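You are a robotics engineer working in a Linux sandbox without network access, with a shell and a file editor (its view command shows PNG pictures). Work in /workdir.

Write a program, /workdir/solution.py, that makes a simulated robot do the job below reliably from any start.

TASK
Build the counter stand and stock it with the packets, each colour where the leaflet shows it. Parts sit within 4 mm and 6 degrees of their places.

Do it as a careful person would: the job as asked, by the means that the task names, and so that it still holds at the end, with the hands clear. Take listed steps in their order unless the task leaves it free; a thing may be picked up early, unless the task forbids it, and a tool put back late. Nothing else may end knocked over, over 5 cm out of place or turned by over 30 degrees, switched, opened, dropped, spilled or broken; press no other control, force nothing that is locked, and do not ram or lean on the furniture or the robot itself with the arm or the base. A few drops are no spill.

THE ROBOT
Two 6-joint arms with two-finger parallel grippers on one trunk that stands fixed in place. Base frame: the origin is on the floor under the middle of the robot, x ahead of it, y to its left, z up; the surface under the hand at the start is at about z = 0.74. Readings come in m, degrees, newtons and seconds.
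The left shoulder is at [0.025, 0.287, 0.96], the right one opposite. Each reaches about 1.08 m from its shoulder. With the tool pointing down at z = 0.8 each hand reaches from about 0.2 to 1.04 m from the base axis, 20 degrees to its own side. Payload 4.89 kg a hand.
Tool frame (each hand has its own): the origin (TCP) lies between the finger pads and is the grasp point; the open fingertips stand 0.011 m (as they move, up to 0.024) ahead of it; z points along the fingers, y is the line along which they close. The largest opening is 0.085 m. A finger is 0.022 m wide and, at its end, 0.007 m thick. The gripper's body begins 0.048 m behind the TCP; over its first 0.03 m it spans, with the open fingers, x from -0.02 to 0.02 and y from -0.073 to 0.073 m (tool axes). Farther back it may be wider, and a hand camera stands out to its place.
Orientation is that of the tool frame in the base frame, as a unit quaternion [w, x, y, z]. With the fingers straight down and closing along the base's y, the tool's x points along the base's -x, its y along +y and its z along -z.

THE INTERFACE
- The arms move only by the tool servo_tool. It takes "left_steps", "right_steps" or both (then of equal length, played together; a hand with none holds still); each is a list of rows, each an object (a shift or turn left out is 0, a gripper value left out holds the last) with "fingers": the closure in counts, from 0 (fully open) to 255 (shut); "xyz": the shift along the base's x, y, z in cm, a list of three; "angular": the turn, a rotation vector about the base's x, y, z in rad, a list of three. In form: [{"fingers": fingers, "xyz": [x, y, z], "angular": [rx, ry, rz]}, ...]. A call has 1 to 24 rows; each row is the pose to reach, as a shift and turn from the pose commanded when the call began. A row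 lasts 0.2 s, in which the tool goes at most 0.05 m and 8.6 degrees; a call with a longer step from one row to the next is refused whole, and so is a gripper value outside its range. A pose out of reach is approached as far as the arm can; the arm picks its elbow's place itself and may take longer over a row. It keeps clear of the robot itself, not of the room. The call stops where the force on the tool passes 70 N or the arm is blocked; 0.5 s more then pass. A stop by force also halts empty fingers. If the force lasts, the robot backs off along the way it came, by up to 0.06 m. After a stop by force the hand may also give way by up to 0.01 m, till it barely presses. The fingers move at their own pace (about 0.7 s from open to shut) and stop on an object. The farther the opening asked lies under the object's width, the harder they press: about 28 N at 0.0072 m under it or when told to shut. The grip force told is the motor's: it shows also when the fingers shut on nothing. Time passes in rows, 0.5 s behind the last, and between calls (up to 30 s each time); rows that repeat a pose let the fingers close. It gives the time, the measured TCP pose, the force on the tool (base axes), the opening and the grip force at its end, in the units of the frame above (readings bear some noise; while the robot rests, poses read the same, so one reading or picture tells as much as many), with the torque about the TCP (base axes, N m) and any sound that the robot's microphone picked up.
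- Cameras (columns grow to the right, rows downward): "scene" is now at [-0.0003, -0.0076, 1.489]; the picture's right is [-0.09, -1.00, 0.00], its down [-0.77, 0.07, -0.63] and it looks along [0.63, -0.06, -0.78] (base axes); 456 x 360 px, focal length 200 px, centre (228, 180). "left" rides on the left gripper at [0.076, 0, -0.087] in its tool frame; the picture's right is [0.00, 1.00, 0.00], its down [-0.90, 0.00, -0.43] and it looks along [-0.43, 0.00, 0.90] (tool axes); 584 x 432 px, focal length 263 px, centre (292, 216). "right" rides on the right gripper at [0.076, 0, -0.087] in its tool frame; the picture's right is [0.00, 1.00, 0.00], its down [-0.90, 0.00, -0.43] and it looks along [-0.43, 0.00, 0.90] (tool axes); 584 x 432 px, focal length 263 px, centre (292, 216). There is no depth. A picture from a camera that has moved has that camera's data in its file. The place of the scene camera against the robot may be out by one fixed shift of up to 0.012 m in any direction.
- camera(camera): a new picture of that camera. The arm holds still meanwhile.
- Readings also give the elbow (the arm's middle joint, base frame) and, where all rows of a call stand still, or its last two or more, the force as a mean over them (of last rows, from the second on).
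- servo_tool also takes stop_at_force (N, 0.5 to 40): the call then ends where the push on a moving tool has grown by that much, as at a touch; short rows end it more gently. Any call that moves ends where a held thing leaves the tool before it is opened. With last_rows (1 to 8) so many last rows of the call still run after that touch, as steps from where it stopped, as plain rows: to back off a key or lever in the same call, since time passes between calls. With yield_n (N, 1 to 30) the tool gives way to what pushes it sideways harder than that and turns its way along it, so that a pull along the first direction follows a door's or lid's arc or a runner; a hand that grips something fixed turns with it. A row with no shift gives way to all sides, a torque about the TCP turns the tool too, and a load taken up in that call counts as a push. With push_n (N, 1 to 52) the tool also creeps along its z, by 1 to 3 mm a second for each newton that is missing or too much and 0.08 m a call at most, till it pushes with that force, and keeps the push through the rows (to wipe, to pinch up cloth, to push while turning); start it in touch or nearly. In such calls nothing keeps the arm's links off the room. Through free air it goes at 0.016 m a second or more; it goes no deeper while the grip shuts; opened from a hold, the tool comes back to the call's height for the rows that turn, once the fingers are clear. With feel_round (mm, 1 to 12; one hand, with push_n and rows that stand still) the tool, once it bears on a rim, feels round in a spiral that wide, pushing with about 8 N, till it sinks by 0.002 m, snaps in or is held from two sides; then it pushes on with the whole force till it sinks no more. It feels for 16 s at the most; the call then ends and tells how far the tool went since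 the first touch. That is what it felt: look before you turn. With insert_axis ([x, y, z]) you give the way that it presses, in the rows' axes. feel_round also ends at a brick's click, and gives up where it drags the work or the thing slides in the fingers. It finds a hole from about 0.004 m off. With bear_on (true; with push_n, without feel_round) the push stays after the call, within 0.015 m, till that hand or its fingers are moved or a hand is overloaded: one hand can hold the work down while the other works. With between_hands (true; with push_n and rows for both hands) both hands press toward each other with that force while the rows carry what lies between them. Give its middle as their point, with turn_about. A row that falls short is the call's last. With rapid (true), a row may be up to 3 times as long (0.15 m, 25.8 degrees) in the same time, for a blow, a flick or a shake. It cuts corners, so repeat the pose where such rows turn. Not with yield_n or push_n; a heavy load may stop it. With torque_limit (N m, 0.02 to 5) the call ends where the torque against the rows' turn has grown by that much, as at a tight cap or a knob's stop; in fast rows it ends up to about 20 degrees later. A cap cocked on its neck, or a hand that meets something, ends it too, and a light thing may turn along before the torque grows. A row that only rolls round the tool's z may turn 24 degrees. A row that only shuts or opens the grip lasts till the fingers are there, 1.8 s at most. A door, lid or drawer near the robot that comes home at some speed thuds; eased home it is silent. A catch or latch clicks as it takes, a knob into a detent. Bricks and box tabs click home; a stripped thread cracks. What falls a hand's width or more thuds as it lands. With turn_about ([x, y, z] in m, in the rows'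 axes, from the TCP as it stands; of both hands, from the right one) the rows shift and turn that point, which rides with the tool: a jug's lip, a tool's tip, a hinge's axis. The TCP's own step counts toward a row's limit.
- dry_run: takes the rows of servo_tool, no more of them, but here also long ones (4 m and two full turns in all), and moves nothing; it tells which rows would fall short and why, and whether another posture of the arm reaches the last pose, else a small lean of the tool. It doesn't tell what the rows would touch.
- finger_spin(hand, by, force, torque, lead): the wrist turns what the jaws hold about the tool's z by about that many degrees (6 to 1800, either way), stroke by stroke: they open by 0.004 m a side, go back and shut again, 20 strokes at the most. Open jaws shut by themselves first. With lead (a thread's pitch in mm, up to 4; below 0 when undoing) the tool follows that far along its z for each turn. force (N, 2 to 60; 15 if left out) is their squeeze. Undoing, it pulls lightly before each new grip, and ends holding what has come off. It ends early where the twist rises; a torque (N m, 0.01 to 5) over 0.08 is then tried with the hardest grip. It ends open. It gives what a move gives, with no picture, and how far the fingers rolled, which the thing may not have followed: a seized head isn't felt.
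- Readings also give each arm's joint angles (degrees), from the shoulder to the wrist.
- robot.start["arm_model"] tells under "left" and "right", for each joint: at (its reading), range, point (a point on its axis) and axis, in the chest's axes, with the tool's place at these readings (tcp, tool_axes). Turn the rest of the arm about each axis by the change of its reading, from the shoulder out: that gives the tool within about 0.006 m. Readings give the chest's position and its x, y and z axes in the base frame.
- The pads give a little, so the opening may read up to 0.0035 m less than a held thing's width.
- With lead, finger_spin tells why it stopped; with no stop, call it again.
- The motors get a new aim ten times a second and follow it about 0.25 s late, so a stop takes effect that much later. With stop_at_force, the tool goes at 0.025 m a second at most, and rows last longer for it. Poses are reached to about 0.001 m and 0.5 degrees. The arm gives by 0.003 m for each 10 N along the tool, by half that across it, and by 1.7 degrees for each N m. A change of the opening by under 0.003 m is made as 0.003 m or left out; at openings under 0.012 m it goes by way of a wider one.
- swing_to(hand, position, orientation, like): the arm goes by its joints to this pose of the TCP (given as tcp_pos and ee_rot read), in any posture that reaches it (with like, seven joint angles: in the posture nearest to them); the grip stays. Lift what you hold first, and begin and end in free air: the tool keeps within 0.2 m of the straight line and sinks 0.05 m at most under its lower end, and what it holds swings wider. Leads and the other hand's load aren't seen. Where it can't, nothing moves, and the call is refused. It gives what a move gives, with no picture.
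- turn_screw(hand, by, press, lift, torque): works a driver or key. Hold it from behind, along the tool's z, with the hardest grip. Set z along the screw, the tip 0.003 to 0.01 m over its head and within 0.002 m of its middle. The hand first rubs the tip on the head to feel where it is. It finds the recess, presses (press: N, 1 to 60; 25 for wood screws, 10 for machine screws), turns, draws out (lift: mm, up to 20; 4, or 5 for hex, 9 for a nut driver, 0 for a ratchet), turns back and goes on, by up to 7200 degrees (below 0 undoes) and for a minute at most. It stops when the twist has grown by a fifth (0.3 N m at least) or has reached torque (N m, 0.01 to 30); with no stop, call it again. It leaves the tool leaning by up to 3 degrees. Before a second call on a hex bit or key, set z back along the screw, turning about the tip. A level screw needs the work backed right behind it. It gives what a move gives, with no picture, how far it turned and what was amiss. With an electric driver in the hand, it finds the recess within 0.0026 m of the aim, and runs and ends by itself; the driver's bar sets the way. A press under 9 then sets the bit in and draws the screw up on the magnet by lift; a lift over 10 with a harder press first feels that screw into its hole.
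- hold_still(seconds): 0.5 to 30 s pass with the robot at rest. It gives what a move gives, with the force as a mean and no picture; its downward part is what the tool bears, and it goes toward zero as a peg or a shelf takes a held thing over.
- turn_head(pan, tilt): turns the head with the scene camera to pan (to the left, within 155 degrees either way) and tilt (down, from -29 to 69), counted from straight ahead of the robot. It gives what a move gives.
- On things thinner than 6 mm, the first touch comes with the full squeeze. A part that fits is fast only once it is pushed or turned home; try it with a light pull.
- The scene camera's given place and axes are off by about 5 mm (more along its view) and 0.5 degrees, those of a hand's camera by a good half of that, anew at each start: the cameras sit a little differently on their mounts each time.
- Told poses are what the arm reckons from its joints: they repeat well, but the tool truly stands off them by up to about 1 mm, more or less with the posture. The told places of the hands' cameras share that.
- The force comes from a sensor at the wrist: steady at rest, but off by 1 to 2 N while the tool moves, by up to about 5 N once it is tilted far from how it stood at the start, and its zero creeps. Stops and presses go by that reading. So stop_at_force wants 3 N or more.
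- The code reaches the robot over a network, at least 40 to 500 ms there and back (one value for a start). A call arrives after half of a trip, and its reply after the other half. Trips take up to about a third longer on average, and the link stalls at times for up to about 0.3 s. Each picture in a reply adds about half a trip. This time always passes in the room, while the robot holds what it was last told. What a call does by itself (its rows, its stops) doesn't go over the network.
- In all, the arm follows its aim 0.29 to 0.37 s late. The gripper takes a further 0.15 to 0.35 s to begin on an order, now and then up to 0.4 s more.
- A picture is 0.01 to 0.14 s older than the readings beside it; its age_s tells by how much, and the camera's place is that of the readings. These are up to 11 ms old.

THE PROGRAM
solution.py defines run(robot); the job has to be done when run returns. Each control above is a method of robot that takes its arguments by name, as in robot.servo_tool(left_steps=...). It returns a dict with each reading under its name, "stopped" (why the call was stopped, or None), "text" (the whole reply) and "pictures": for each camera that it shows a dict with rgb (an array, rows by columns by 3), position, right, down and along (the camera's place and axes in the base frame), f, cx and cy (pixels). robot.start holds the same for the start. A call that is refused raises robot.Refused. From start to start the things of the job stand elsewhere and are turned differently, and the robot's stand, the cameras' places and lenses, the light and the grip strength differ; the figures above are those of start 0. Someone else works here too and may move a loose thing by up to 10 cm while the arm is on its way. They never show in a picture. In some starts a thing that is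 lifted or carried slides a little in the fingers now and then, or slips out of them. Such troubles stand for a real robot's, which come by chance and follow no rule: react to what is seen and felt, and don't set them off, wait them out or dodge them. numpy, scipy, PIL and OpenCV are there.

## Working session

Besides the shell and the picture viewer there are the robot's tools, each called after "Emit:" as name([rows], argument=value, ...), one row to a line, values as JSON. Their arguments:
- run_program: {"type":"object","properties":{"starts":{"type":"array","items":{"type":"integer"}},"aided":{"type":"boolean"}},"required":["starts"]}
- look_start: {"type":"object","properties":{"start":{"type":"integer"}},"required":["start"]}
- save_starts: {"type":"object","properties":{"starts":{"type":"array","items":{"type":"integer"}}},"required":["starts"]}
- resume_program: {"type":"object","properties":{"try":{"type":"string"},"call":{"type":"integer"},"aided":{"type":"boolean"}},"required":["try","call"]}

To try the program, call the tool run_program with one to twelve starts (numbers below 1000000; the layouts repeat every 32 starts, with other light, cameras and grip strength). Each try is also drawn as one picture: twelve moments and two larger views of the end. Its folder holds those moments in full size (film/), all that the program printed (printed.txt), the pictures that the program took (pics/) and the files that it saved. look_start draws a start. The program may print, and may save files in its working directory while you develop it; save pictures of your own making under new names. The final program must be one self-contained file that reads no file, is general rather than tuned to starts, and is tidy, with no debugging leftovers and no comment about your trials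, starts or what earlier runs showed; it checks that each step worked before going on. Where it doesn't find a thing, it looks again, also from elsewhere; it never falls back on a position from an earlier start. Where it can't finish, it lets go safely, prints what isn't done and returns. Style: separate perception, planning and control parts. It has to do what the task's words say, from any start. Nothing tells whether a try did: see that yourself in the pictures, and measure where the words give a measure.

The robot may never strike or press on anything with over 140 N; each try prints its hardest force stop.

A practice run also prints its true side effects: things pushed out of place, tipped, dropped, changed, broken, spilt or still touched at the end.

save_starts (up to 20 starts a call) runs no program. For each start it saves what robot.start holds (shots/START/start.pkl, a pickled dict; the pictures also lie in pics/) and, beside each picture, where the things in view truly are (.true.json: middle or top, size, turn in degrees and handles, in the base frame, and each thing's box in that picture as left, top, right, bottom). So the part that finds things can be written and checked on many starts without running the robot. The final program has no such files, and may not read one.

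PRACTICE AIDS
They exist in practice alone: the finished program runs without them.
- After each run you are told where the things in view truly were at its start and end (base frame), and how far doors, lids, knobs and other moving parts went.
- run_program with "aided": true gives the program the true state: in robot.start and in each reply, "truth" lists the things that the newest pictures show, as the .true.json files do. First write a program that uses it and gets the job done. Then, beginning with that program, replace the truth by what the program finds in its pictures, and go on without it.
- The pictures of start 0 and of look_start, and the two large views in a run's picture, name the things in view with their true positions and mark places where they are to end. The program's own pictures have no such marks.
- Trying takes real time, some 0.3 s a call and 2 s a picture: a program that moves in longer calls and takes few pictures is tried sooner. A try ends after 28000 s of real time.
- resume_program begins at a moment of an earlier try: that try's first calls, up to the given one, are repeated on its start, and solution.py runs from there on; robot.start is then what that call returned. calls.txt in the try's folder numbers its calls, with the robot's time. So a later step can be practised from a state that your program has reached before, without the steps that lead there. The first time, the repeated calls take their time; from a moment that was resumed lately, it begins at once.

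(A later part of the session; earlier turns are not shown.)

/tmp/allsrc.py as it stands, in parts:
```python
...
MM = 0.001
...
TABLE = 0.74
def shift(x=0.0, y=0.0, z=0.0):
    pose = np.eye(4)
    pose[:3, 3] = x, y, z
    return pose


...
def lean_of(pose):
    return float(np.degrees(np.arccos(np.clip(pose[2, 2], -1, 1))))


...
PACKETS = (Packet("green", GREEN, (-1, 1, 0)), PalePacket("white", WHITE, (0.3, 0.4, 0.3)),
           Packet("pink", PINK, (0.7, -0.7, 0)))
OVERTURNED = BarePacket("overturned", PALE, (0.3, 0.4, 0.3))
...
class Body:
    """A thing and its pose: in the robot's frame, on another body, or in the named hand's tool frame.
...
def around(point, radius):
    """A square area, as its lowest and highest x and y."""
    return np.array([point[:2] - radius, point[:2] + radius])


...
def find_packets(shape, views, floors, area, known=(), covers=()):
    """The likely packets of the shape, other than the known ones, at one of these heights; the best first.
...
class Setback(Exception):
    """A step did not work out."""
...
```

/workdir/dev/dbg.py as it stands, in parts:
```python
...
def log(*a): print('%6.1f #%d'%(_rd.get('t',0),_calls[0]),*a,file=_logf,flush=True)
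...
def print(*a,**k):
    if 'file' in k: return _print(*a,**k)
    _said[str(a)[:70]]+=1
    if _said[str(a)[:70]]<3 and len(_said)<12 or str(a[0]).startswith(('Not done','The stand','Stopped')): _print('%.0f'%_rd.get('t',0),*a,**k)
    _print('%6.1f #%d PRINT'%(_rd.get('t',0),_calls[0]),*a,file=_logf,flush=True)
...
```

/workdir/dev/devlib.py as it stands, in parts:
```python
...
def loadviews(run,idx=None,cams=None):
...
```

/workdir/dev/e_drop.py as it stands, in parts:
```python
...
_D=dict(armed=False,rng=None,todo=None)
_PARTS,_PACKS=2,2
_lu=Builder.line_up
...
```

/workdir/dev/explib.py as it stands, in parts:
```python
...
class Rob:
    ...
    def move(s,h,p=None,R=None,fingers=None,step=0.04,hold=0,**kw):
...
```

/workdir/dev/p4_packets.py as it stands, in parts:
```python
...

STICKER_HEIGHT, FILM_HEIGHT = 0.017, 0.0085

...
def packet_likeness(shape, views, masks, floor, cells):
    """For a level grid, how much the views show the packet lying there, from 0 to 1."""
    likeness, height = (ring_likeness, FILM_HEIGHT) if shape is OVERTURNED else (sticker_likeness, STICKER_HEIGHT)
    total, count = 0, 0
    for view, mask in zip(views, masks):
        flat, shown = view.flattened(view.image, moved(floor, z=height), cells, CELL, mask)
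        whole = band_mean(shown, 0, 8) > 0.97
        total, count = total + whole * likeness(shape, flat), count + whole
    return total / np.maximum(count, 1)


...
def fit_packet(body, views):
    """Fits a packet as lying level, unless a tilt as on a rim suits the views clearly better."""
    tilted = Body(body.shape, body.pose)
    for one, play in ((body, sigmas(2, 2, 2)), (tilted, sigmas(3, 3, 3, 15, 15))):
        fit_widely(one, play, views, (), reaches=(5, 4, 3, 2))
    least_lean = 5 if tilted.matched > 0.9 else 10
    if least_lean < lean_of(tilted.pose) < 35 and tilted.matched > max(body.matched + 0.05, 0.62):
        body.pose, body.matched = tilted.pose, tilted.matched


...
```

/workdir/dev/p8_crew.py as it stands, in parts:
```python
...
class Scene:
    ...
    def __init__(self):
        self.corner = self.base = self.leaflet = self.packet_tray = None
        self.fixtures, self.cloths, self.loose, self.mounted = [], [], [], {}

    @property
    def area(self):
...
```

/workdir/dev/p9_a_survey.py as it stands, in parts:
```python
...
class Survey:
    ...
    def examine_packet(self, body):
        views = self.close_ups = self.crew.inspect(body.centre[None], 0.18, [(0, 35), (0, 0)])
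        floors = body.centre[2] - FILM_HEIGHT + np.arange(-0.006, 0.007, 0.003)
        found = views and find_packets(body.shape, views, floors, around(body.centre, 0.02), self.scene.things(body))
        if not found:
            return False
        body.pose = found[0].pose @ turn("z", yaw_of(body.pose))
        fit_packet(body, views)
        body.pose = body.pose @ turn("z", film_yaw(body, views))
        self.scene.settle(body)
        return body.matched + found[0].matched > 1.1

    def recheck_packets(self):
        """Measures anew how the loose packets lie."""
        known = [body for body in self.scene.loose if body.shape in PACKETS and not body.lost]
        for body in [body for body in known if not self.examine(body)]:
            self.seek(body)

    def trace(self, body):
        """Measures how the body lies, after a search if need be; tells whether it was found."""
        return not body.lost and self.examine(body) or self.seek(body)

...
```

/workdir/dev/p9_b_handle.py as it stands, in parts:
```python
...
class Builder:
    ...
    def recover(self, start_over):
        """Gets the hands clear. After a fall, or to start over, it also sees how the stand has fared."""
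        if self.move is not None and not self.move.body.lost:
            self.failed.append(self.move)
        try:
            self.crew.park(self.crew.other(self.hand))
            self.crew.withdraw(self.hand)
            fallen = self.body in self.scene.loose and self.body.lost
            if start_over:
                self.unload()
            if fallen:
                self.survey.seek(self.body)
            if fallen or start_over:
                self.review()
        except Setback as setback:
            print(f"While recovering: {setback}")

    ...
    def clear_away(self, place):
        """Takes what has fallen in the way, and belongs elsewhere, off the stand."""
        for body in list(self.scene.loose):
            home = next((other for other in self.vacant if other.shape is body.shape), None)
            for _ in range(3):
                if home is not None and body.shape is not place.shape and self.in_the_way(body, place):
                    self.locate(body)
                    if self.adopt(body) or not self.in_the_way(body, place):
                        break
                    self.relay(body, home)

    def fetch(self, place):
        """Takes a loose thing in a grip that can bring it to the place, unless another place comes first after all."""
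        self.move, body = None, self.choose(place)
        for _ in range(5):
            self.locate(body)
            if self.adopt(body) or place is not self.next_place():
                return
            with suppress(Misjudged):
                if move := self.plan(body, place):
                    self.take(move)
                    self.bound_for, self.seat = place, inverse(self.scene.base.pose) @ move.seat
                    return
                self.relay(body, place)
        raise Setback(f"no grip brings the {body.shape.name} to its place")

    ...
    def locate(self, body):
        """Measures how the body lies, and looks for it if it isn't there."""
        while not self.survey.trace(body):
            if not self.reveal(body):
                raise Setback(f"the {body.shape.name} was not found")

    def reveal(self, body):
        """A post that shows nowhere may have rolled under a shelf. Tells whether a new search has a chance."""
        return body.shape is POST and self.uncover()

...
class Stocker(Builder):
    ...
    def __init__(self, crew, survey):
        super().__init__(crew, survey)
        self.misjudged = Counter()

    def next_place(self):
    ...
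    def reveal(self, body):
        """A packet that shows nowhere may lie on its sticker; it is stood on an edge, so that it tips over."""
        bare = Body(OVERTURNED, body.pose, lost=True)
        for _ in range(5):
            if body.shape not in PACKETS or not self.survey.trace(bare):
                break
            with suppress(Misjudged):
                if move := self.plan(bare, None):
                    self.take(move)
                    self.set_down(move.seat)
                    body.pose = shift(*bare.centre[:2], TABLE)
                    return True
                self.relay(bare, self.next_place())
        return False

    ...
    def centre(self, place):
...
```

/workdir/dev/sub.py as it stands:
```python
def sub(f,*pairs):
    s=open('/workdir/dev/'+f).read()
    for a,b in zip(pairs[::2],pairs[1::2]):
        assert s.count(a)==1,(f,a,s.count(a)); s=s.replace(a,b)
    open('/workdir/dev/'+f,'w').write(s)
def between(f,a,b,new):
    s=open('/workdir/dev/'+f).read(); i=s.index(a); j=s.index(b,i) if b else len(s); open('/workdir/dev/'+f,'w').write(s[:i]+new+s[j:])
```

View /workdir/dev/a.png

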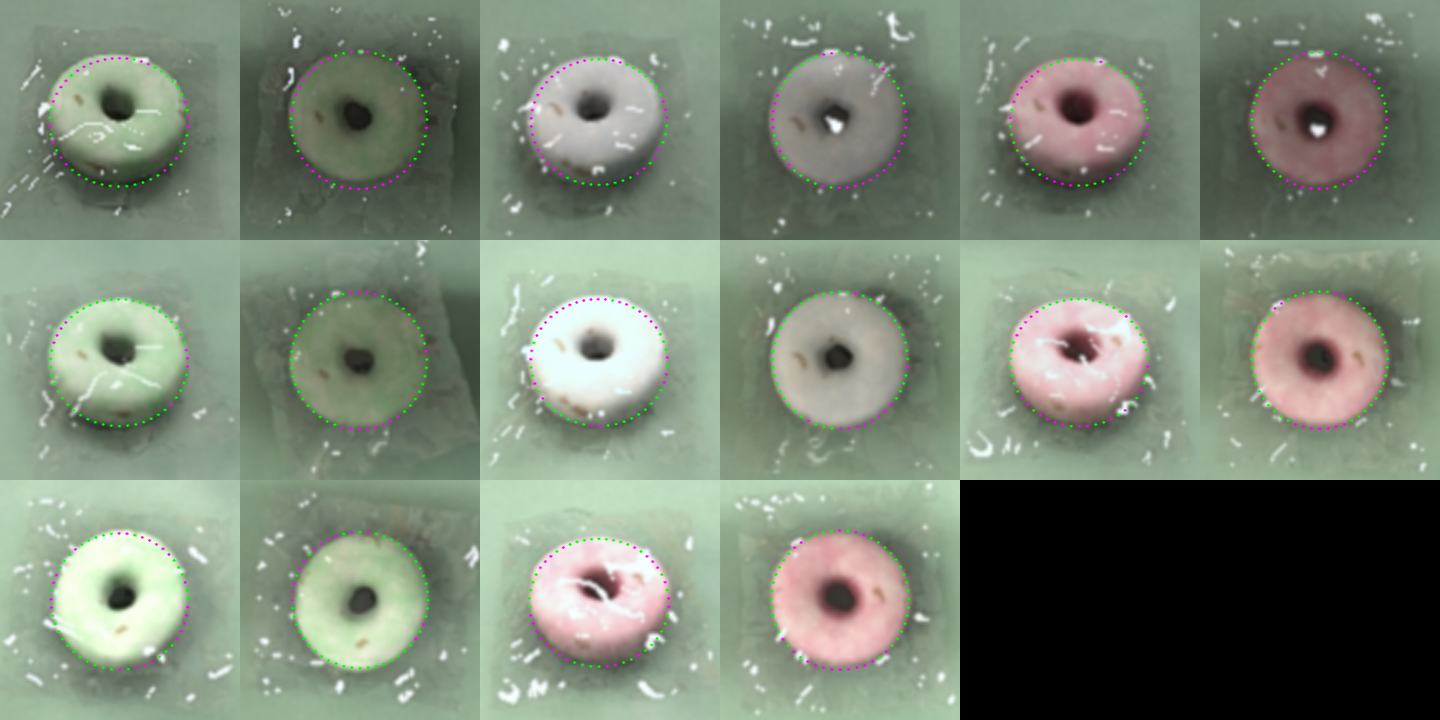

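```bash
cd /workdir/dev; cat > ed.py <<'E'
exec(open('/workdir/dev/sub.py').read())
sub('p4_packets.py','STICKER_HEIGHT, FILM_HEIGHT = 0.017, 0.0085','STICKER_HEIGHT, HOLE_HEIGHT, FILM_HEIGHT = 0.017, 0.0125, 0.0085',
'(ring_likeness, FILM_HEIGHT)','(ring_likeness, HOLE_HEIGHT)',
'''    """Fits a packet as lying level, unless a tilt as on a rim suits the views clearly better."""''','''    """Fits a packet as lying level, unless its sticker clearly shows a tilt as on a rim."""''',
'''    least_lean = 5 if tilted.matched > 0.9 else 10
    if least_lean < lean_of(tilted.pose) < 35 and tilted.matched > max(body.matched + 0.05, 0.62):''','''    leans = body.shape is not OVERTURNED and (5 if tilted.matched > 0.9 else 10) < lean_of(tilted.pose) < 35
    if leans and tilted.matched > max(body.matched + 0.05, 0.62):''')
E
python3 ed.py; cat > t_ov3.py <<'E'
exec(open('/workdir/dev/devlib.py').read())
import re
def cases(d):
    for l in open(d+'/log.txt'):
        m=re.search(r'wide \[(\d+), (\d+)\] \S+ (\w+) packet  \(([-\d.]+) ([-\d.]+) ([-\d.]+) yaw \S+ lean 0.0\)',l)
        if m: yield int(m[1]),int(m[2]),m[3],np.array([float(m[k]) for k in (4,5,6)])*MM
R={}
for d in sorted(glob.glob('/workdir/runs/04[346]*'))+sorted(glob.glob('/workdir/runs/03[5-9]*'))[:25]:
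    if not os.path.exists(d+'/log.txt'): continue
    for i,j,c,p in dict((x[0],x) for x in cases(d)).values():
        V=list(loadviews(d,[i,j])[0].values())
        if len(V)<2: continue
        L=np.array([packet_likeness(OVERTURNED,V,[v.free for v in V],shift(p[0]-.03,p[1]-.03,p[2]+dz),np.array([31,31])) for dz in (-.003,0,.003)])[:,12:19,12:19].max()
        R.setdefault(c,[]).append((round(float(L),2),d[-13:],i))
for c,r in R.items():
    r.sort(); print(c,len(r),'median',r[len(r)//2][0],'low',r[:2],'high',r[-6:])
E
time python3 t_ov3.py
```

```text
pink 52 median 0.0 low [(0.0, '035_start5003', 82), (0.0, '035_start5003', 117)] high [(0.02, '035_start5012', 126), (0.02, '044_start5349', 128), (0.02, '044_start5359', 95), (0.02, '044_start5359', 130), (0.02, '044_start5361', 134), (0.02, '046_start5413', 132)]
white 49 median 0.0 low [(0.0, '035_start5003', 93), (0.0, '035_start5003', 128)] high [(0.29, '046_start5413', 79), (0.59, '046_start5410', 79), (0.6, '046_start5410', 61), (0.95, '046_start5418', 53), (0.96, '046_start5413', 63), (0.96, '046_start5413', 77)]
green 40 median 0.04 low [(0.02, '046_start5410', 48), (0.03, '035_start5003', 161)] high [(0.05, '046_start5418', 11), (0.05, '046_start5418', 14), (0.06, '035_start5012', 109), (0.06, '044_start5349', 96), (0.06, '044_start5360', 99), (0.12, '046_start5413', 22)]
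overturned 8 median 0.91 low [(0.67, '046_start5413', 38), (0.74, '046_start5410', 38)] high [(0.89, '046_start5418', 39), (0.9, '046_start5410', 87), (0.91, '046_start5410', 126), (0.95, '046_start5418', 80), (0.96, '046_start5413', 85), (0.96, '046_start5413', 122)]
real	0m6.329s
user	0m5.848s
sys	0m0.388s
```

```bash
cd /workdir/dev; cat > ed.py <<'E'
exec(open('/workdir/dev/sub.py').read())
sub('p9_a_survey.py','''        if not found:
            return False
        body.pose = found[0].pose''','''        if not found or body.shape in PACKETS and find_packets(OVERTURNED, views, floors, around(found[0].centre, MM)):
            return False
        body.pose = found[0].pose''')
sub('p8_crew.py','''        self.fixtures, self.cloths, self.loose, self.mounted = [], [], [], {}
''','''        self.fixtures, self.cloths, self.loose, self.mounted = [], [], [], {}
        self.disturbed = False
''')
between('p9_b_handle.py','''        while not self.survey.trace(body):''','''    def reveal''','''        for _ in range(3):
            if self.survey.trace(body):
                return
            if not self.reveal(body):
                break
        raise Setback(f"the {body.shape.name} was not found")

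''')
sub('p9_b_handle.py','''        if self.move is not None and not self.move.body.lost:
''','''        self.scene.disturbed = True
        if self.move is not None and not self.move.body.lost:
''','''        self.misjudged = Counter()
''','''        self.misjudged, self.bare = Counter(), Body(OVERTURNED, shift(), lost=True)
''','''        bare = Body(OVERTURNED, body.pose, lost=True)
''','''        bare = self.bare
        bare.pose = body.pose if bare.lost else bare.pose
''','''                    body.pose = shift(*bare.centre[:2], TABLE)
''','''                    body.pose, bare.lost = shift(*bare.centre[:2], TABLE), True
''','''    def reveal(self, body):
        """A packet''','''    def fetch(self, place):
        """After a setback, the packets may no longer lie where they were seen."""
        if self.scene.disturbed:
            self.scene.disturbed = False
            self.survey.recheck_packets()
        super().fetch(place)

    def reveal(self, body):
        """A packet''')
E
python3 ed.py; sed 's/_PARTS,_PACKS=2,2/_PARTS,_PACKS=0,3/' e_drop.py > e_dropp.py; ./mk.sh e_dropp.py; awk 'length>120' p[0-9]_*.py | head
```

```text
(no output)
```

Emit:
run_program(starts=[5440,5443,5446,5449,5452,5455,5458,5461], aided=true)

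```text
start 5440: the program ran to its end; ended at 3578 s after 1817 calls; force stops 0; side effects: none; picture: runs/047_start5440/film.png
truly, at the start (base frame, m): stand base middle [0.655, -0.115, 0.761], turned -90.0 degrees; stepped side middle [0.629, 0.338, 0.791], turned -93.0 degrees; pocket shelf middle [0.682, 0.211, 0.751], turned -3.0 degrees; sign post middle [0.779, 0.329, 0.81], turned -93.0 degrees; stepped side middle [0.627, 0.298, 0.791], turned -93.0 degrees; pocket shelf middle [0.676, 0.108, 0.751], turned -3.0 degrees; sign post middle [0.777, 0.289, 0.81], turned -93.0 degrees; header sign middle [0.805, -0.415, 0.774], turned -90.0 degrees; shop packet middle [0.566, -0.396, 0.753], turned -75.0 degrees; shop packet middle [0.729, -0.33, 0.753], turned -90.0 degrees; shop packet middle [0.386, -0.392, 0.749], turned -100.0 degrees; shop packet middle [0.647, -0.5, 0.753], turned -95.0 degrees; shop packet middle [0.479, -0.327, 0.749], turned -1.0 degrees; shop packet middle [0.647, -0.415, 0.753], turned -85.0 degrees; shop packet middle [0.729, -0.5, 0.753], turned -95.0 degrees; shop packet middle [0.647, -0.33, 0.753], turned -90.0 degrees
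truly, at the end (base frame, m): stand base middle [0.658, -0.114, 0.761], turned -91.0 degrees; stepped side middle [0.683, 0.003, 0.79], turned -91.0 degrees; pocket shelf middle [0.72, -0.115, 0.831], turned -90.0 degrees; sign post middle [0.779, -0.03, 0.82], turned -91.0 degrees; stepped side middle [0.68, -0.231, 0.79], turned -91.0 degrees; pocket shelf middle [0.643, -0.114, 0.796], turned -91.0 degrees; sign post middle [0.777, -0.2, 0.82], turned -91.0 degrees; header sign middle [0.778, -0.115, 0.899], turned -91.0 degrees; shop packet middle [0.559, -0.256, 0.762], turned 106.0 degrees; shop packet middle [0.566, -0.111, 0.763], turned -94.0 degrees; shop packet middle [0.563, -0.182, 0.763], turned -92.0 degrees; shop packet middle [0.643, -0.041, 0.802], turned -89.0 degrees; shop packet middle [0.643, -0.115, 0.802], turned 90.0 degrees; shop packet middle [0.641, -0.184, 0.802], turned -91.0 degrees; shop packet middle [0.718, -0.184, 0.837], turned -90.0 degrees; shop packet middle [0.72, -0.114, 0.837], turned -92.0 degrees
524 green packet at the back right: the green packet slipped out of the right hand
703 pink packet at the middle centre: the pink packet slipped out of the right hand
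1065 pink packet at the front left: the fingers met something at the overturned packet
1168 pink packet at the front left: the fingers met something at the overturned packet
1270 pink packet at the front left: the overturned packet slipped out of the right hand
1364 green packet at the back left: the green packet slipped out of the right hand
1567 green packet at the back left: the fingers missed the overturned packet
1658 green packet at the back left: the fingers missed the overturned packet
1710 green packet at the front centre: no clear way for the left hand
1729 green packet at the front centre: the fingers met something at the green packet
1752 green packet at the front centre: the fingers met something at the green packet
1807 green packet at the front centre: the green packet is not where it was
2030 pink packet at the front left: the fingers missed the overturned packet
2256 pink packet at the front left: the pink packet was not found
2487 pink packet at the front left: the fingers missed the overturned packet
3578 Not done: green packet at the front centre, pink packet at the front left, green packet at the back left

start 5443: the program ran to its end; ended at 1322 s after 697 calls; force stops 0; side effects: none; picture: runs/047_start5443/film.png
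truly, at the start (base frame, m): stand base middle [0.755, -0.015, 0.761], turned -90.0 degrees; stepped side middle [0.722, 0.43, 0.791], turned -92.0 degrees; pocket shelf middle [0.778, 0.304, 0.751], turned -2.0 degrees; stepped side middle [0.721, 0.39, 0.791], turned -92.0 degrees; pocket shelf middle [0.775, 0.201, 0.751], turned -2.0 degrees; header sign middle [0.905, -0.315, 0.774], turned -90.0 degrees; shop packet middle [0.665, -0.399, 0.753], turned -95.0 degrees; shop packet middle [0.829, -0.229, 0.753], turned -90.0 degrees; shop packet middle [0.583, -0.237, 0.751], turned 134.0 degrees; shop packet middle [0.747, -0.399, 0.753], turned -95.0 degrees; shop packet middle [0.541, -0.384, 0.749], turned 122.0 degrees; shop packet middle [0.747, -0.314, 0.753], turned -85.0 degrees; shop packet middle [0.829, -0.399, 0.753], turned -95.0 degrees; shop packet middle [0.747, -0.229, 0.753], turned -90.0 degrees; shop packet middle [0.829, -0.314, 0.753], turned -85.0 degrees; shop packet tray middle [0.775, -0.315, 0.747], turned -90.0 degrees
truly, at the end (base frame, m): stand base middle [0.755, -0.015, 0.761], turned -90.0 degrees; stepped side middle [0.778, 0.102, 0.79], turned -90.0 degrees; pocket shelf middle [0.817, -0.015, 0.831], turned -90.0 degrees; sign post middle [0.875, 0.07, 0.82], turned -90.0 degrees; stepped side middle [0.778, -0.132, 0.79], turned -90.0 degrees; pocket shelf middle [0.739, -0.014, 0.796], turned -90.0 degrees; sign post middle [0.875, -0.1, 0.82], turned -89.0 degrees; header sign middle [0.874, -0.015, 0.899], turned -90.0 degrees; shop packet middle [0.738, -0.014, 0.802], turned -90.0 degrees; shop packet middle [0.816, -0.083, 0.837], turned -90.0 degrees; shop packet middle [0.662, -0.086, 0.763], turned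 88.0 degrees; shop packet middle [0.739, 0.056, 0.802], turned -90.0 degrees; shop packet middle [0.661, 0.055, 0.763], turned 91.0 degrees; shop packet middle [0.816, -0.012, 0.837], turned -89.0 degrees; shop packet middle [0.817, 0.054, 0.837], turned -92.0 degrees; shop packet middle [0.74, -0.083, 0.802], turned -90.0 degrees
494 pink packet at the front right: the pink packet slipped out of the right hand
787 pink packet at the middle centre: the pink packet slipped out of the right hand
1020 white packet at the middle left: the white packet slipped out of the right hand
1322 The stand is built and stocked.

start 5446: the program ran to its end; ended at 1664 s after 913 calls; force stops 0; side effects: none; picture: runs/047_start5446/film.png
truly, at the start (base frame, m): stand base middle [0.755, -0.165, 0.761], turned -90.0 degrees; stepped side middle [0.743, 0.289, 0.791], turned -94.0 degrees; pocket shelf middle [0.794, 0.16, 0.751], turned -4.0 degrees; sign post middle [0.893, 0.277, 0.81], turned -94.0 degrees; stepped side middle [0.74, 0.249, 0.791], turned -94.0 degrees; pocket shelf middle [0.786, 0.058, 0.751], turned -4.0 degrees; sign post middle [0.89, 0.237, 0.81], turned -94.0 degrees; header sign middle [0.905, -0.465, 0.774], turned -90.0 degrees; shop packet middle [0.551, -0.512, 0.749], turned -97.0 degrees; shop packet middle [0.829, -0.38, 0.753], turned -90.0 degrees; shop packet middle [0.584, -0.378, 0.75], turned 15.0 degrees; shop packet middle [0.747, -0.55, 0.753], turned -95.0 degrees; shop packet middle [0.665, -0.38, 0.753], turned -90.0 degrees; shop packet middle [0.747, -0.465, 0.753], turned -85.0 degrees; shop packet middle [0.829, -0.55, 0.753], turned -95.0 degrees; shop packet middle [0.747, -0.38, 0.753],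 turned -90.0 degrees
truly, at the end (base frame, m): stand base middle [0.755, -0.165, 0.761], turned -90.0 degrees; stepped side middle [0.779, -0.048, 0.79], turned -90.0 degrees; pocket shelf middle [0.818, -0.165, 0.831], turned -90.0 degrees; sign post middle [0.875, -0.08, 0.82], turned -90.0 degrees; stepped side middle [0.778, -0.282, 0.79], turned -90.0 degrees; pocket shelf middle [0.74, -0.165, 0.796], turned -90.0 degrees; sign post middle [0.875, -0.25, 0.82], turned -89.0 degrees; header sign middle [0.874, -0.166, 0.899], turned -90.0 degrees; shop packet middle [0.661, -0.093, 0.763], turned -90.0 degrees; shop packet middle [0.66, -0.163, 0.763], turned -90.0 degrees; shop packet middle [0.661, -0.235, 0.763], turned -90.0 degrees; shop packet middle [0.739, -0.093, 0.802], turned -90.0 degrees; shop packet middle [0.736, -0.171, 0.804], turned -21.0 degrees; shop packet middle [0.816, -0.164, 0.837], turned -91.0 degrees; shop packet middle [0.816, -0.094, 0.837], turned -90.0 degrees; shop packet middle [0.738, -0.234, 0.802], turned -91.0 degrees
510 pink packet at the front right: the pink packet slipped out of the right hand
849 pink packet at the middle centre: the pink packet slipped out of the right hand
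945 pink packet at the middle centre: the pink packet slipped out of the right hand
1044 pink packet at the middle centre: the fingers missed the pink packet
1273 pink packet at the middle centre: the fingers missed the pink packet
1314 pink packet at the middle centre: the fingers met something at the pink packet
1425 pink packet at the middle centre: the fingers met something at the pink packet
1473 pink packet at the middle centre: the pink packet is not where it was
1664 Not done: pink packet at the middle centre

start 5449: the program ran to its end; ended at 1312 s after 733 calls; force stops 0; side effects: none; picture: runs/047_start5449/film.png
truly, at the start (base frame, m): stand base middle [0.768, -0.216, 0.761], turned -94.0 degrees; stepped side middle [0.71, 0.237, 0.791], turned -90.0 degrees; pocket shelf middle [0.77, 0.113, 0.751], turned 0.0 degrees; sign post middle [0.86, 0.237, 0.81], turned -90.0 degrees; stepped side middle [0.71, 0.197, 0.791], turned -90.0 degrees; pocket shelf middle [0.77, 0.01, 0.751], turned 0.0 degrees; sign post middle [0.86, 0.197, 0.81], turned -90.0 degrees; header sign middle [0.905, -0.515, 0.774], turned -90.0 degrees; shop packet middle [0.665, -0.6, 0.753], turned -95.0 degrees; shop packet middle [0.829, -0.43, 0.753], turned -90.0 degrees; shop packet middle [0.665, -0.485, 0.753], turned 4.0 degrees; shop packet middle [0.747, -0.6, 0.753], turned -95.0 degrees; shop packet middle [0.553, -0.458, 0.749], turned 163.0 degrees; shop packet middle [0.751, -0.525, 0.753], turned -1.0 degrees; shop packet middle [0.829, -0.6, 0.753], turned -95.0 degrees; shop packet middle [0.747, -0.43, 0.753], turned -90.0 degrees
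truly, at the end (base frame, m): stand base middle [0.768, -0.216, 0.761], turned -94.0 degrees; stepped side middle [0.799, -0.101, 0.79], turned -94.0 degrees; pocket shelf middle [0.829, -0.22, 0.831], turned -94.0 degrees; sign post middle [0.893, -0.139, 0.82], turned -93.0 degrees; stepped side middle [0.782, -0.334, 0.79], turned -94.0 degrees; pocket shelf middle [0.752, -0.215, 0.796], turned -94.0 degrees; sign post middle [0.881, -0.309, 0.82], turned -94.0 degrees; header sign middle [0.887, -0.224, 0.899], turned -94.0 degrees; shop packet middle [0.751, -0.214, 0.802], turned -94.0 degrees; shop packet middle [0.824, -0.287, 0.837], turned -95.0 degrees; shop packet middle [0.669, -0.28, 0.763], turned 84.0 degrees; shop packet middle [0.757, -0.144, 0.802], turned -96.0 degrees; shop packet middle [0.679, -0.141, 0.763], turned 88.0 degrees; shop packet middle [0.829, -0.221, 0.837], turned 86.0 degrees; shop packet middle [0.834, -0.148, 0.837], turned -96.0 degrees; shop packet middle [0.746, -0.284, 0.802], turned -93.0 degrees
625 green packet at the front centre: the green packet slipped out of the right hand
828 white packet at the back centre: the white packet slipped out of the right hand
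1110 green packet at the back left: the green packet slipped out of the right hand
1312 The stand is built and stocked.

start 5452: the program ran to its end; ended at 1405 s after 746 calls; force stops 0; side effects: none; picture: runs/047_start5452/film.png
truly, at the start (base frame, m): stand base middle [0.758, -0.059, 0.761], turned -92.0 degrees; stepped side middle [0.733, 0.392, 0.791], turned -91.0 degrees; pocket shelf middle [0.791, 0.267, 0.751], turned -1.0 degrees; sign post middle [0.883, 0.39, 0.81], turned -91.0 degrees; stepped side middle [0.732, 0.352, 0.791], turned -91.0 degrees; pocket shelf middle [0.789, 0.164, 0.751], turned -1.0 degrees; sign post middle [0.882, 0.35, 0.81], turned -91.0 degrees; header sign middle [0.905, -0.365, 0.774], turned -90.0 degrees; shop packet middle [0.5, -0.436, 0.749], turned -156.0 degrees; shop packet middle [0.829, -0.28, 0.753], turned -90.0 degrees; shop packet middle [0.665, -0.365, 0.753], turned -85.0 degrees; shop packet middle [0.747, -0.45, 0.753], turned -95.0 degrees; shop packet middle [0.665, -0.28, 0.753], turned -90.0 degrees; shop packet middle [0.747, -0.365, 0.753], turned -85.0 degrees; shop packet middle [0.829, -0.45, 0.753], turned -95.0 degrees; shop packet middle [0.747, -0.28, 0.753], turned -90.0 degrees
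truly, at the end (base frame, m): stand base middle [0.758, -0.059, 0.761], turned -92.0 degrees; stepped side middle [0.784, 0.057, 0.79], turned -92.0 degrees; pocket shelf middle [0.82, -0.061, 0.831], turned -92.0 degrees; sign post middle [0.88, 0.023, 0.82], turned -91.0 degrees; stepped side middle [0.777, -0.177, 0.79], turned -92.0 degrees; pocket shelf middle [0.741, -0.059, 0.796], turned -92.0 degrees; sign post middle [0.875, -0.147, 0.82], turned -122.0 degrees; header sign middle [0.877, -0.062, 0.899], turned -92.0 degrees; shop packet middle [0.663, -0.126, 0.763], turned -92.0 degrees; shop packet middle [0.816, -0.131, 0.837], turned -92.0 degrees; shop packet middle [0.666, 0.014, 0.763], turned -92.0 degrees; shop packet middle [0.744, 0.01, 0.802], turned -90.0 degrees; shop packet middle [0.742, -0.059, 0.802], turned -93.0 degrees; shop packet middle [0.82, -0.06, 0.837], turned -92.0 degrees; shop packet middle [0.821, 0.01, 0.837], turned -90.0 degrees; shop packet middle [0.739, -0.126, 0.802], turned -91.0 degrees
534 white packet at the middle right: the white packet slipped out of the right hand
927 pink packet at the front left: the pink packet slipped out of the right hand
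1054 white packet at the middle left: the white packet slipped out of the right hand
1405 The stand is built and stocked.

start 5455: the program ran to its end; ended at 1416 s after 703 calls; force stops 0; side effects: none; picture: runs/047_start5455/film.png
truly, at the start (base frame, m): stand base middle [0.663, -0.027, 0.761], turned -90.0 degrees; stepped side middle [0.618, 0.424, 0.791], turned -89.0 degrees; pocket shelf middle [0.679, 0.3, 0.751], turned 1.0 degrees; sign post middle [0.768, 0.425, 0.81], turned -89.0 degrees; stepped side middle [0.618, 0.384, 0.791], turned -89.0 degrees; pocket shelf middle [0.68, 0.197, 0.751], turned 1.0 degrees; sign post middle [0.768, 0.385, 0.81], turned -89.0 degrees; header sign middle [0.805, -0.315, 0.774], turned -90.0 degrees; shop packet middle [0.479, -0.445, 0.751], turned -40.0 degrees; shop packet middle [0.715, -0.22, 0.753], turned 1.0 degrees; shop packet middle [0.382, -0.316, 0.749], turned 132.0 degrees; shop packet middle [0.647, -0.399, 0.753], turned -95.0 degrees; shop packet middle [0.468, -0.219, 0.749], turned -4.0 degrees; shop packet middle [0.647, -0.314, 0.753], turned -85.0 degrees; shop packet middle [0.729, -0.399, 0.753], turned -95.0 degrees; shop packet middle [0.621, -0.229, 0.753], turned -1.0 degrees
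truly, at the end (base frame, m): stand base middle [0.663, -0.027, 0.761], turned -90.0 degrees; stepped side middle [0.686, 0.09, 0.79], turned -90.0 degrees; pocket shelf middle [0.725, -0.027, 0.831], turned -90.0 degrees; sign post middle [0.783, 0.059, 0.82], turned -89.0 degrees; stepped side middle [0.687, -0.144, 0.79], turned -90.0 degrees; pocket shelf middle [0.647, -0.028, 0.796], turned -90.0 degrees; sign post middle [0.784, -0.111, 0.82], turned -90.0 degrees; header sign middle [0.782, -0.025, 0.899], turned -90.0 degrees; shop packet middle [0.646, -0.025, 0.802], turned -87.0 degrees; shop packet middle [0.724, 0.046, 0.837], turned -88.0 degrees; shop packet middle [0.57, -0.098, 0.763], turned 90.0 degrees; shop packet middle [0.646, 0.045, 0.802], turned -90.0 degrees; shop packet middle [0.569, 0.042, 0.763], turned 90.0 degrees; shop packet middle [0.649, -0.095, 0.802], turned -87.0 degrees; shop packet middle [0.57, -0.028, 0.763], turned 90.0 degrees; shop packet middle [0.724, -0.025, 0.837], turned -91.0 degrees
646 green packet at the front centre: the green packet slipped out of the right hand
973 pink packet at the front left: the pink packet slipped out of the right hand
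1147 white packet at the middle left: the white packet slipped out of the right hand
1416 The stand is built and stocked.

start 5458: the program ran to its end; ended at 2383 s after 1249 calls; force stops 0; side effects: none; picture: runs/047_start5458/film.png
truly, at the start (base frame, m): stand base middle [0.655, -0.165, 0.761], turned -90.0 degrees; stepped side middle [0.607, 0.283, 0.791], turned -89.0 degrees; pocket shelf middle [0.693, 0.162, 0.751], turned 2.0 degrees; sign post middle [0.757, 0.287, 0.81], turned -89.0 degrees; stepped side middle [0.608, 0.243, 0.791], turned -89.0 degrees; pocket shelf middle [0.672, 0.058, 0.751], turned 1.0 degrees; sign post middle [0.758, 0.247, 0.81], turned -89.0 degrees; header sign middle [0.805, -0.465, 0.774], turned -90.0 degrees; shop packet middle [0.565, -0.549, 0.753], turned -95.0 degrees; shop packet middle [0.729, -0.379, 0.753], turned -90.0 degrees; shop packet middle [0.565, -0.464, 0.753], turned -85.0 degrees; shop packet middle [0.647, -0.549, 0.753], turned -95.0 degrees; shop packet middle [0.551, -0.374, 0.753], turned -150.0 degrees; shop packet middle [0.647, -0.464, 0.753], turned -85.0 degrees; shop packet middle [0.742, -0.564, 0.753], turned -97.0 degrees; shop packet middle [0.647, -0.379, 0.753], turned -90.0 degrees
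truly, at the end (base frame, m): stand base middle [0.655, -0.165, 0.761], turned -90.0 degrees; stepped side middle [0.678, -0.048, 0.79], turned -90.0 degrees; pocket shelf middle [0.717, -0.165, 0.831], turned -90.0 degrees; sign post middle [0.775, -0.079, 0.82], turned -89.0 degrees; stepped side middle [0.678, -0.282, 0.79], turned -90.0 degrees; pocket shelf middle [0.639, -0.165, 0.796], turned -90.0 degrees; sign post middle [0.775, -0.25, 0.82], turned -89.0 degrees; header sign middle [0.775, -0.164, 0.899], turned -91.0 degrees; shop packet middle [0.561, -0.234, 0.763], turned -90.0 degrees; shop packet middle [0.716, -0.232, 0.837], turned -89.0 degrees; shop packet middle [0.638, -0.163, 0.802], turned -91.0 degrees; shop packet middle [0.639, -0.092, 0.802], turned -89.0 degrees; shop packet middle [0.561, -0.095, 0.763], turned 90.0 degrees; shop packet middle [0.717, -0.164, 0.837], turned -90.0 degrees; shop packet middle [0.717, -0.094, 0.837], turned -87.0 degrees; shop packet middle [0.639, -0.232, 0.802], turned -90.0 degrees
270 upper shelf: the shelf slipped out of the left hand
337 upper shelf: the shelf is not where it was
786 green packet at the back right: the green packet slipped out of the right hand
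996 green packet at the front centre: the green packet slipped out of the right hand
1107 green packet at the front centre: the fingers missed the green packet
1166 green packet at the front centre: the fingers missed the green packet
1453 green packet at the back left: the fingers missed the green packet
1493 green packet at the back left: the fingers missed the green packet
1530 green packet at the back left: the green packet is not where it was
1616 green packet at the front centre: the green packet is not where it was
1702 green packet at the front centre: the green packet is not where it was
1916 green packet at the back left: the green packet is not where it was
2382 The stand is built and stocked.

start 5461: the program ran to its end; ended at 2343 s after 1117 calls; force stops 0; side effects: none; picture: runs/047_start5461/film.png
truly, at the start (base frame, m): stand base middle [0.655, -0.115, 0.761], turned -90.0 degrees; stepped side middle [0.665, 0.343, 0.791], turned -94.0 degrees; pocket shelf middle [0.716, 0.215, 0.751], turned -4.0 degrees; sign post middle [0.815, 0.333, 0.81], turned -94.0 degrees; stepped side middle [0.662, 0.304, 0.791], turned -94.0 degrees; pocket shelf middle [0.709, 0.113, 0.751], turned -4.0 degrees; sign post middle [0.812, 0.293, 0.81], turned -94.0 degrees; header sign middle [0.805, -0.415, 0.774], turned -90.0 degrees; shop packet middle [0.548, -0.514, 0.753], turned -83.0 degrees; shop packet middle [0.741, -0.314, 0.753], turned -36.0 degrees; shop packet middle [0.565, -0.414, 0.753], turned -85.0 degrees; shop packet middle [0.647, -0.499, 0.753], turned -95.0 degrees; shop packet middle [0.427, -0.329, 0.749], turned 82.0 degrees; shop packet middle [0.647, -0.414, 0.753], turned -85.0 degrees; shop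 packet middle [0.754, -0.5, 0.753], turned 88.0 degrees; shop packet middle [0.647, -0.329, 0.753], turned -90.0 degrees
truly, at the end (base frame, m): stand base middle [0.656, -0.115, 0.761], turned -90.0 degrees; stepped side middle [0.68, 0.002, 0.79], turned -90.0 degrees; pocket shelf middle [0.718, -0.115, 0.831], turned -90.0 degrees; sign post middle [0.776, -0.03, 0.82], turned -77.0 degrees; stepped side middle [0.679, -0.232, 0.79], turned -90.0 degrees; pocket shelf middle [0.641, -0.115, 0.796], turned -90.0 degrees; sign post middle [0.776, -0.2, 0.82], turned -90.0 degrees; header sign middle [0.775, -0.115, 0.899], turned -90.0 degrees; shop packet middle [0.562, -0.044, 0.763], turned -92.0 degrees; shop packet middle [0.561, -0.114, 0.763], turned -88.0 degrees; shop packet middle [0.561, -0.184, 0.763], turned -90.0 degrees; shop packet middle [0.64, -0.187, 0.802], turned -92.0 degrees; shop packet middle [0.64, -0.117, 0.802], turned 90.0 degrees; shop packet middle [0.718, -0.114, 0.837], turned -90.0 degrees; shop packet middle [0.717, -0.045, 0.837], turned 90.0 degrees; shop packet middle [0.645, -0.044, 0.806], turned -118.0 degrees
391 left post: the post slipped out of the left hand
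979 white packet at the back centre: the white packet slipped out of the right hand
1664 white packet at the middle left: the white packet slipped out of the right hand
1762 white packet at the middle left: the fingers missed the white packet
1802 white packet at the middle left: the fingers missed the white packet
2067 white packet at the middle left: the white packet slipped out of the left hand
2343 Not done: white packet at the middle left
```

```bash
cd /workdir; cp dev/bak30/solution_clean.py solution.py; ls -ld --time-style=full-iso runs/047* | awk '{print $7,$9}' | cut -c1-8,19-; for r in runs/047*; do echo $r $(grep -c REVEAL $r/log.txt) $(grep -c RECHECK $r/log.txt); done; grep "DROP\|REVEAL\|PRINT\|wide.*overturned packet  (.*lean 0.0\|TAKE \|RELAY\|DRAG\|SET_DOWN\|RECHECK" runs/047_start5440/log.txt | awk '$1>850' | sed 's/by \[.*\]//' | cut -c1-130 | head -64
```

```text
13:33:05 runs/047_start5440
12:43:30 runs/047_start5443
12:49:51 runs/047_start5446
12:43:46 runs/047_start5449
12:45:39 runs/047_start5452
12:44:24 runs/047_start5455
13:04:29 runs/047_start5458
13:06:24 runs/047_start5461
runs/047_start5440 11 28
runs/047_start5443 0 3
runs/047_start5446 0 9
runs/047_start5449 0 3
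runs/047_start5452 0 3
runs/047_start5455 0 3
runs/047_start5458 0 17
runs/047_start5461 1 10
 876.3 #492 TAKE 
 922.2 #518 TAKE 
1001.9 #567 REVEAL pink packet
1051.2 #580    wide [213, 214] 0.3s overturned packet  (562.7 -255.3 753.4 yaw 0.0 lean 0.0)  seen 104 m 0.79
1051.2 #580 TAKE 
1065.4 #587 PRINT pink packet at the front left: the fingers met something at the overturned packet
1066.5 #588 RECHECK_PACKETS
1124.9 #625 REVEAL pink packet
1153.8 #629    wide [234, 235] 0.3s overturned packet  (562.7 -255.4 753.3 yaw -72.0 lean 0.0)  seen 104 m 0.76
1153.8 #629 TAKE 
1167.8 #636 PRINT pink packet at the front left: the fingers met something at the overturned packet
1170.8 #637 RECHECK_PACKETS
1229.9 #674 REVEAL pink packet
1258.8 #678    wide [255, 256] 0.3s overturned packet  (562.1 -255.5 754.1 yaw -74.0 lean 0.0)  seen 104 m 0.78
1258.8 #678 TAKE 
1270.0 #684 PRINT pink packet at the front left: the overturned packet slipped out of the right hand
1295.1 #695 RECHECK_PACKETS
1311.1 #707 TAKE 
1349.6 #731 TAKE 
1358.8 #740 DROP green packet
1364.5 #740 PRINT green packet at the back left: the green packet slipped out of the right hand
1458.4 #783 RECHECK_PACKETS
1507.3 #815 REVEAL green packet
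1551.0 #828    wide [318, 319] 0.2s overturned packet  (551.0 -73.4 764.6 yaw -0.0 lean 0.0)  seen 104 m 0.71
1551.0 #828 TAKE 
1567.1 #836 PRINT green packet at the back left: the fingers missed the overturned packet
1568.3 #837 RECHECK_PACKETS
1617.3 #869 REVEAL green packet
1642.2 #873    wide [337, 338] 0.2s overturned packet  (552.4 -72.0 763.4 yaw -36.0 lean 0.0)  seen 104 m 0.71
1642.2 #873 TAKE 
1657.8 #881 PRINT green packet at the back left: the fingers missed the overturned packet
1685.7 #893 RECHECK_PACKETS
1695.5 #901 TAKE 
1710.4 #906 PRINT green packet at the front centre: no clear way for the left hand
1711.6 #907 RECHECK_PACKETS
1721.9 #915 TAKE 
1728.7 #920 PRINT green packet at the front centre: the fingers met something at the green packet
1729.8 #921 RECHECK_PACKETS
1738.7 #929 TAKE 
1752.2 #935 PRINT green packet at the front centre: the fingers met something at the green packet
1771.4 #946 RECHECK_PACKETS
1781.2 #954 TAKE 
1788.5 #959 PRINT green packet at the front centre: the fingers met something at the green packet
1789.6 #960 RECHECK_PACKETS
1798.1 #968 TAKE 
1807.3 #971 PRINT green packet at the front centre: the green packet is not where it was
1857.3 #995 RECHECK_PACKETS
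1867.0 #1003 TAKE 
1883.6 #1011 PRINT green packet at the front centre: the fingers met something at the green packet
1904.6 #1022 RECHECK_PACKETS
1953.9 #1054 REVEAL pink packet
1979.4 #1058    wide [408, 409] 0.3s overturned packet  (553.4 -68.6 762.7 yaw -29.0 lean 0.0)  seen 104 m 0.75
1979.4 #1058 RELAY overturned packet pink packet at the front left
1979.4 #1058 DRAG 
2011.8 #1071    wide [411, 412] 0.2s overturned packet  (555.3 -66.5 761.9 yaw -34.0 lean 0.0)  seen 104 m 0.69
2011.8 #1071 RELAY overturned packet pink packet at the front left
2011.8 #1071 TAKE 
2030.1 #1079 PRINT pink packet at the front left: the fingers missed the overturned packet
2031.2 #1080 RECHECK_PACKETS
2086.2 #1113 REVEAL pink packet
2113.8 #1117    wide [430, 431] 0.3s overturned packet  (555.0 -59.3 759.3 yaw -44.0 lean 0.0)  seen 104 m 0.76
2113.8 #1117 RELAY overturned packet pink packet at the front left
2113.8 #1117 DRAG 
2135.6 #1128    wide [433, 434] 0.3s overturned packet  (554.7 -58.1 759.3 yaw -44.0 lean 0.0)  seen 104 m 0.78
```

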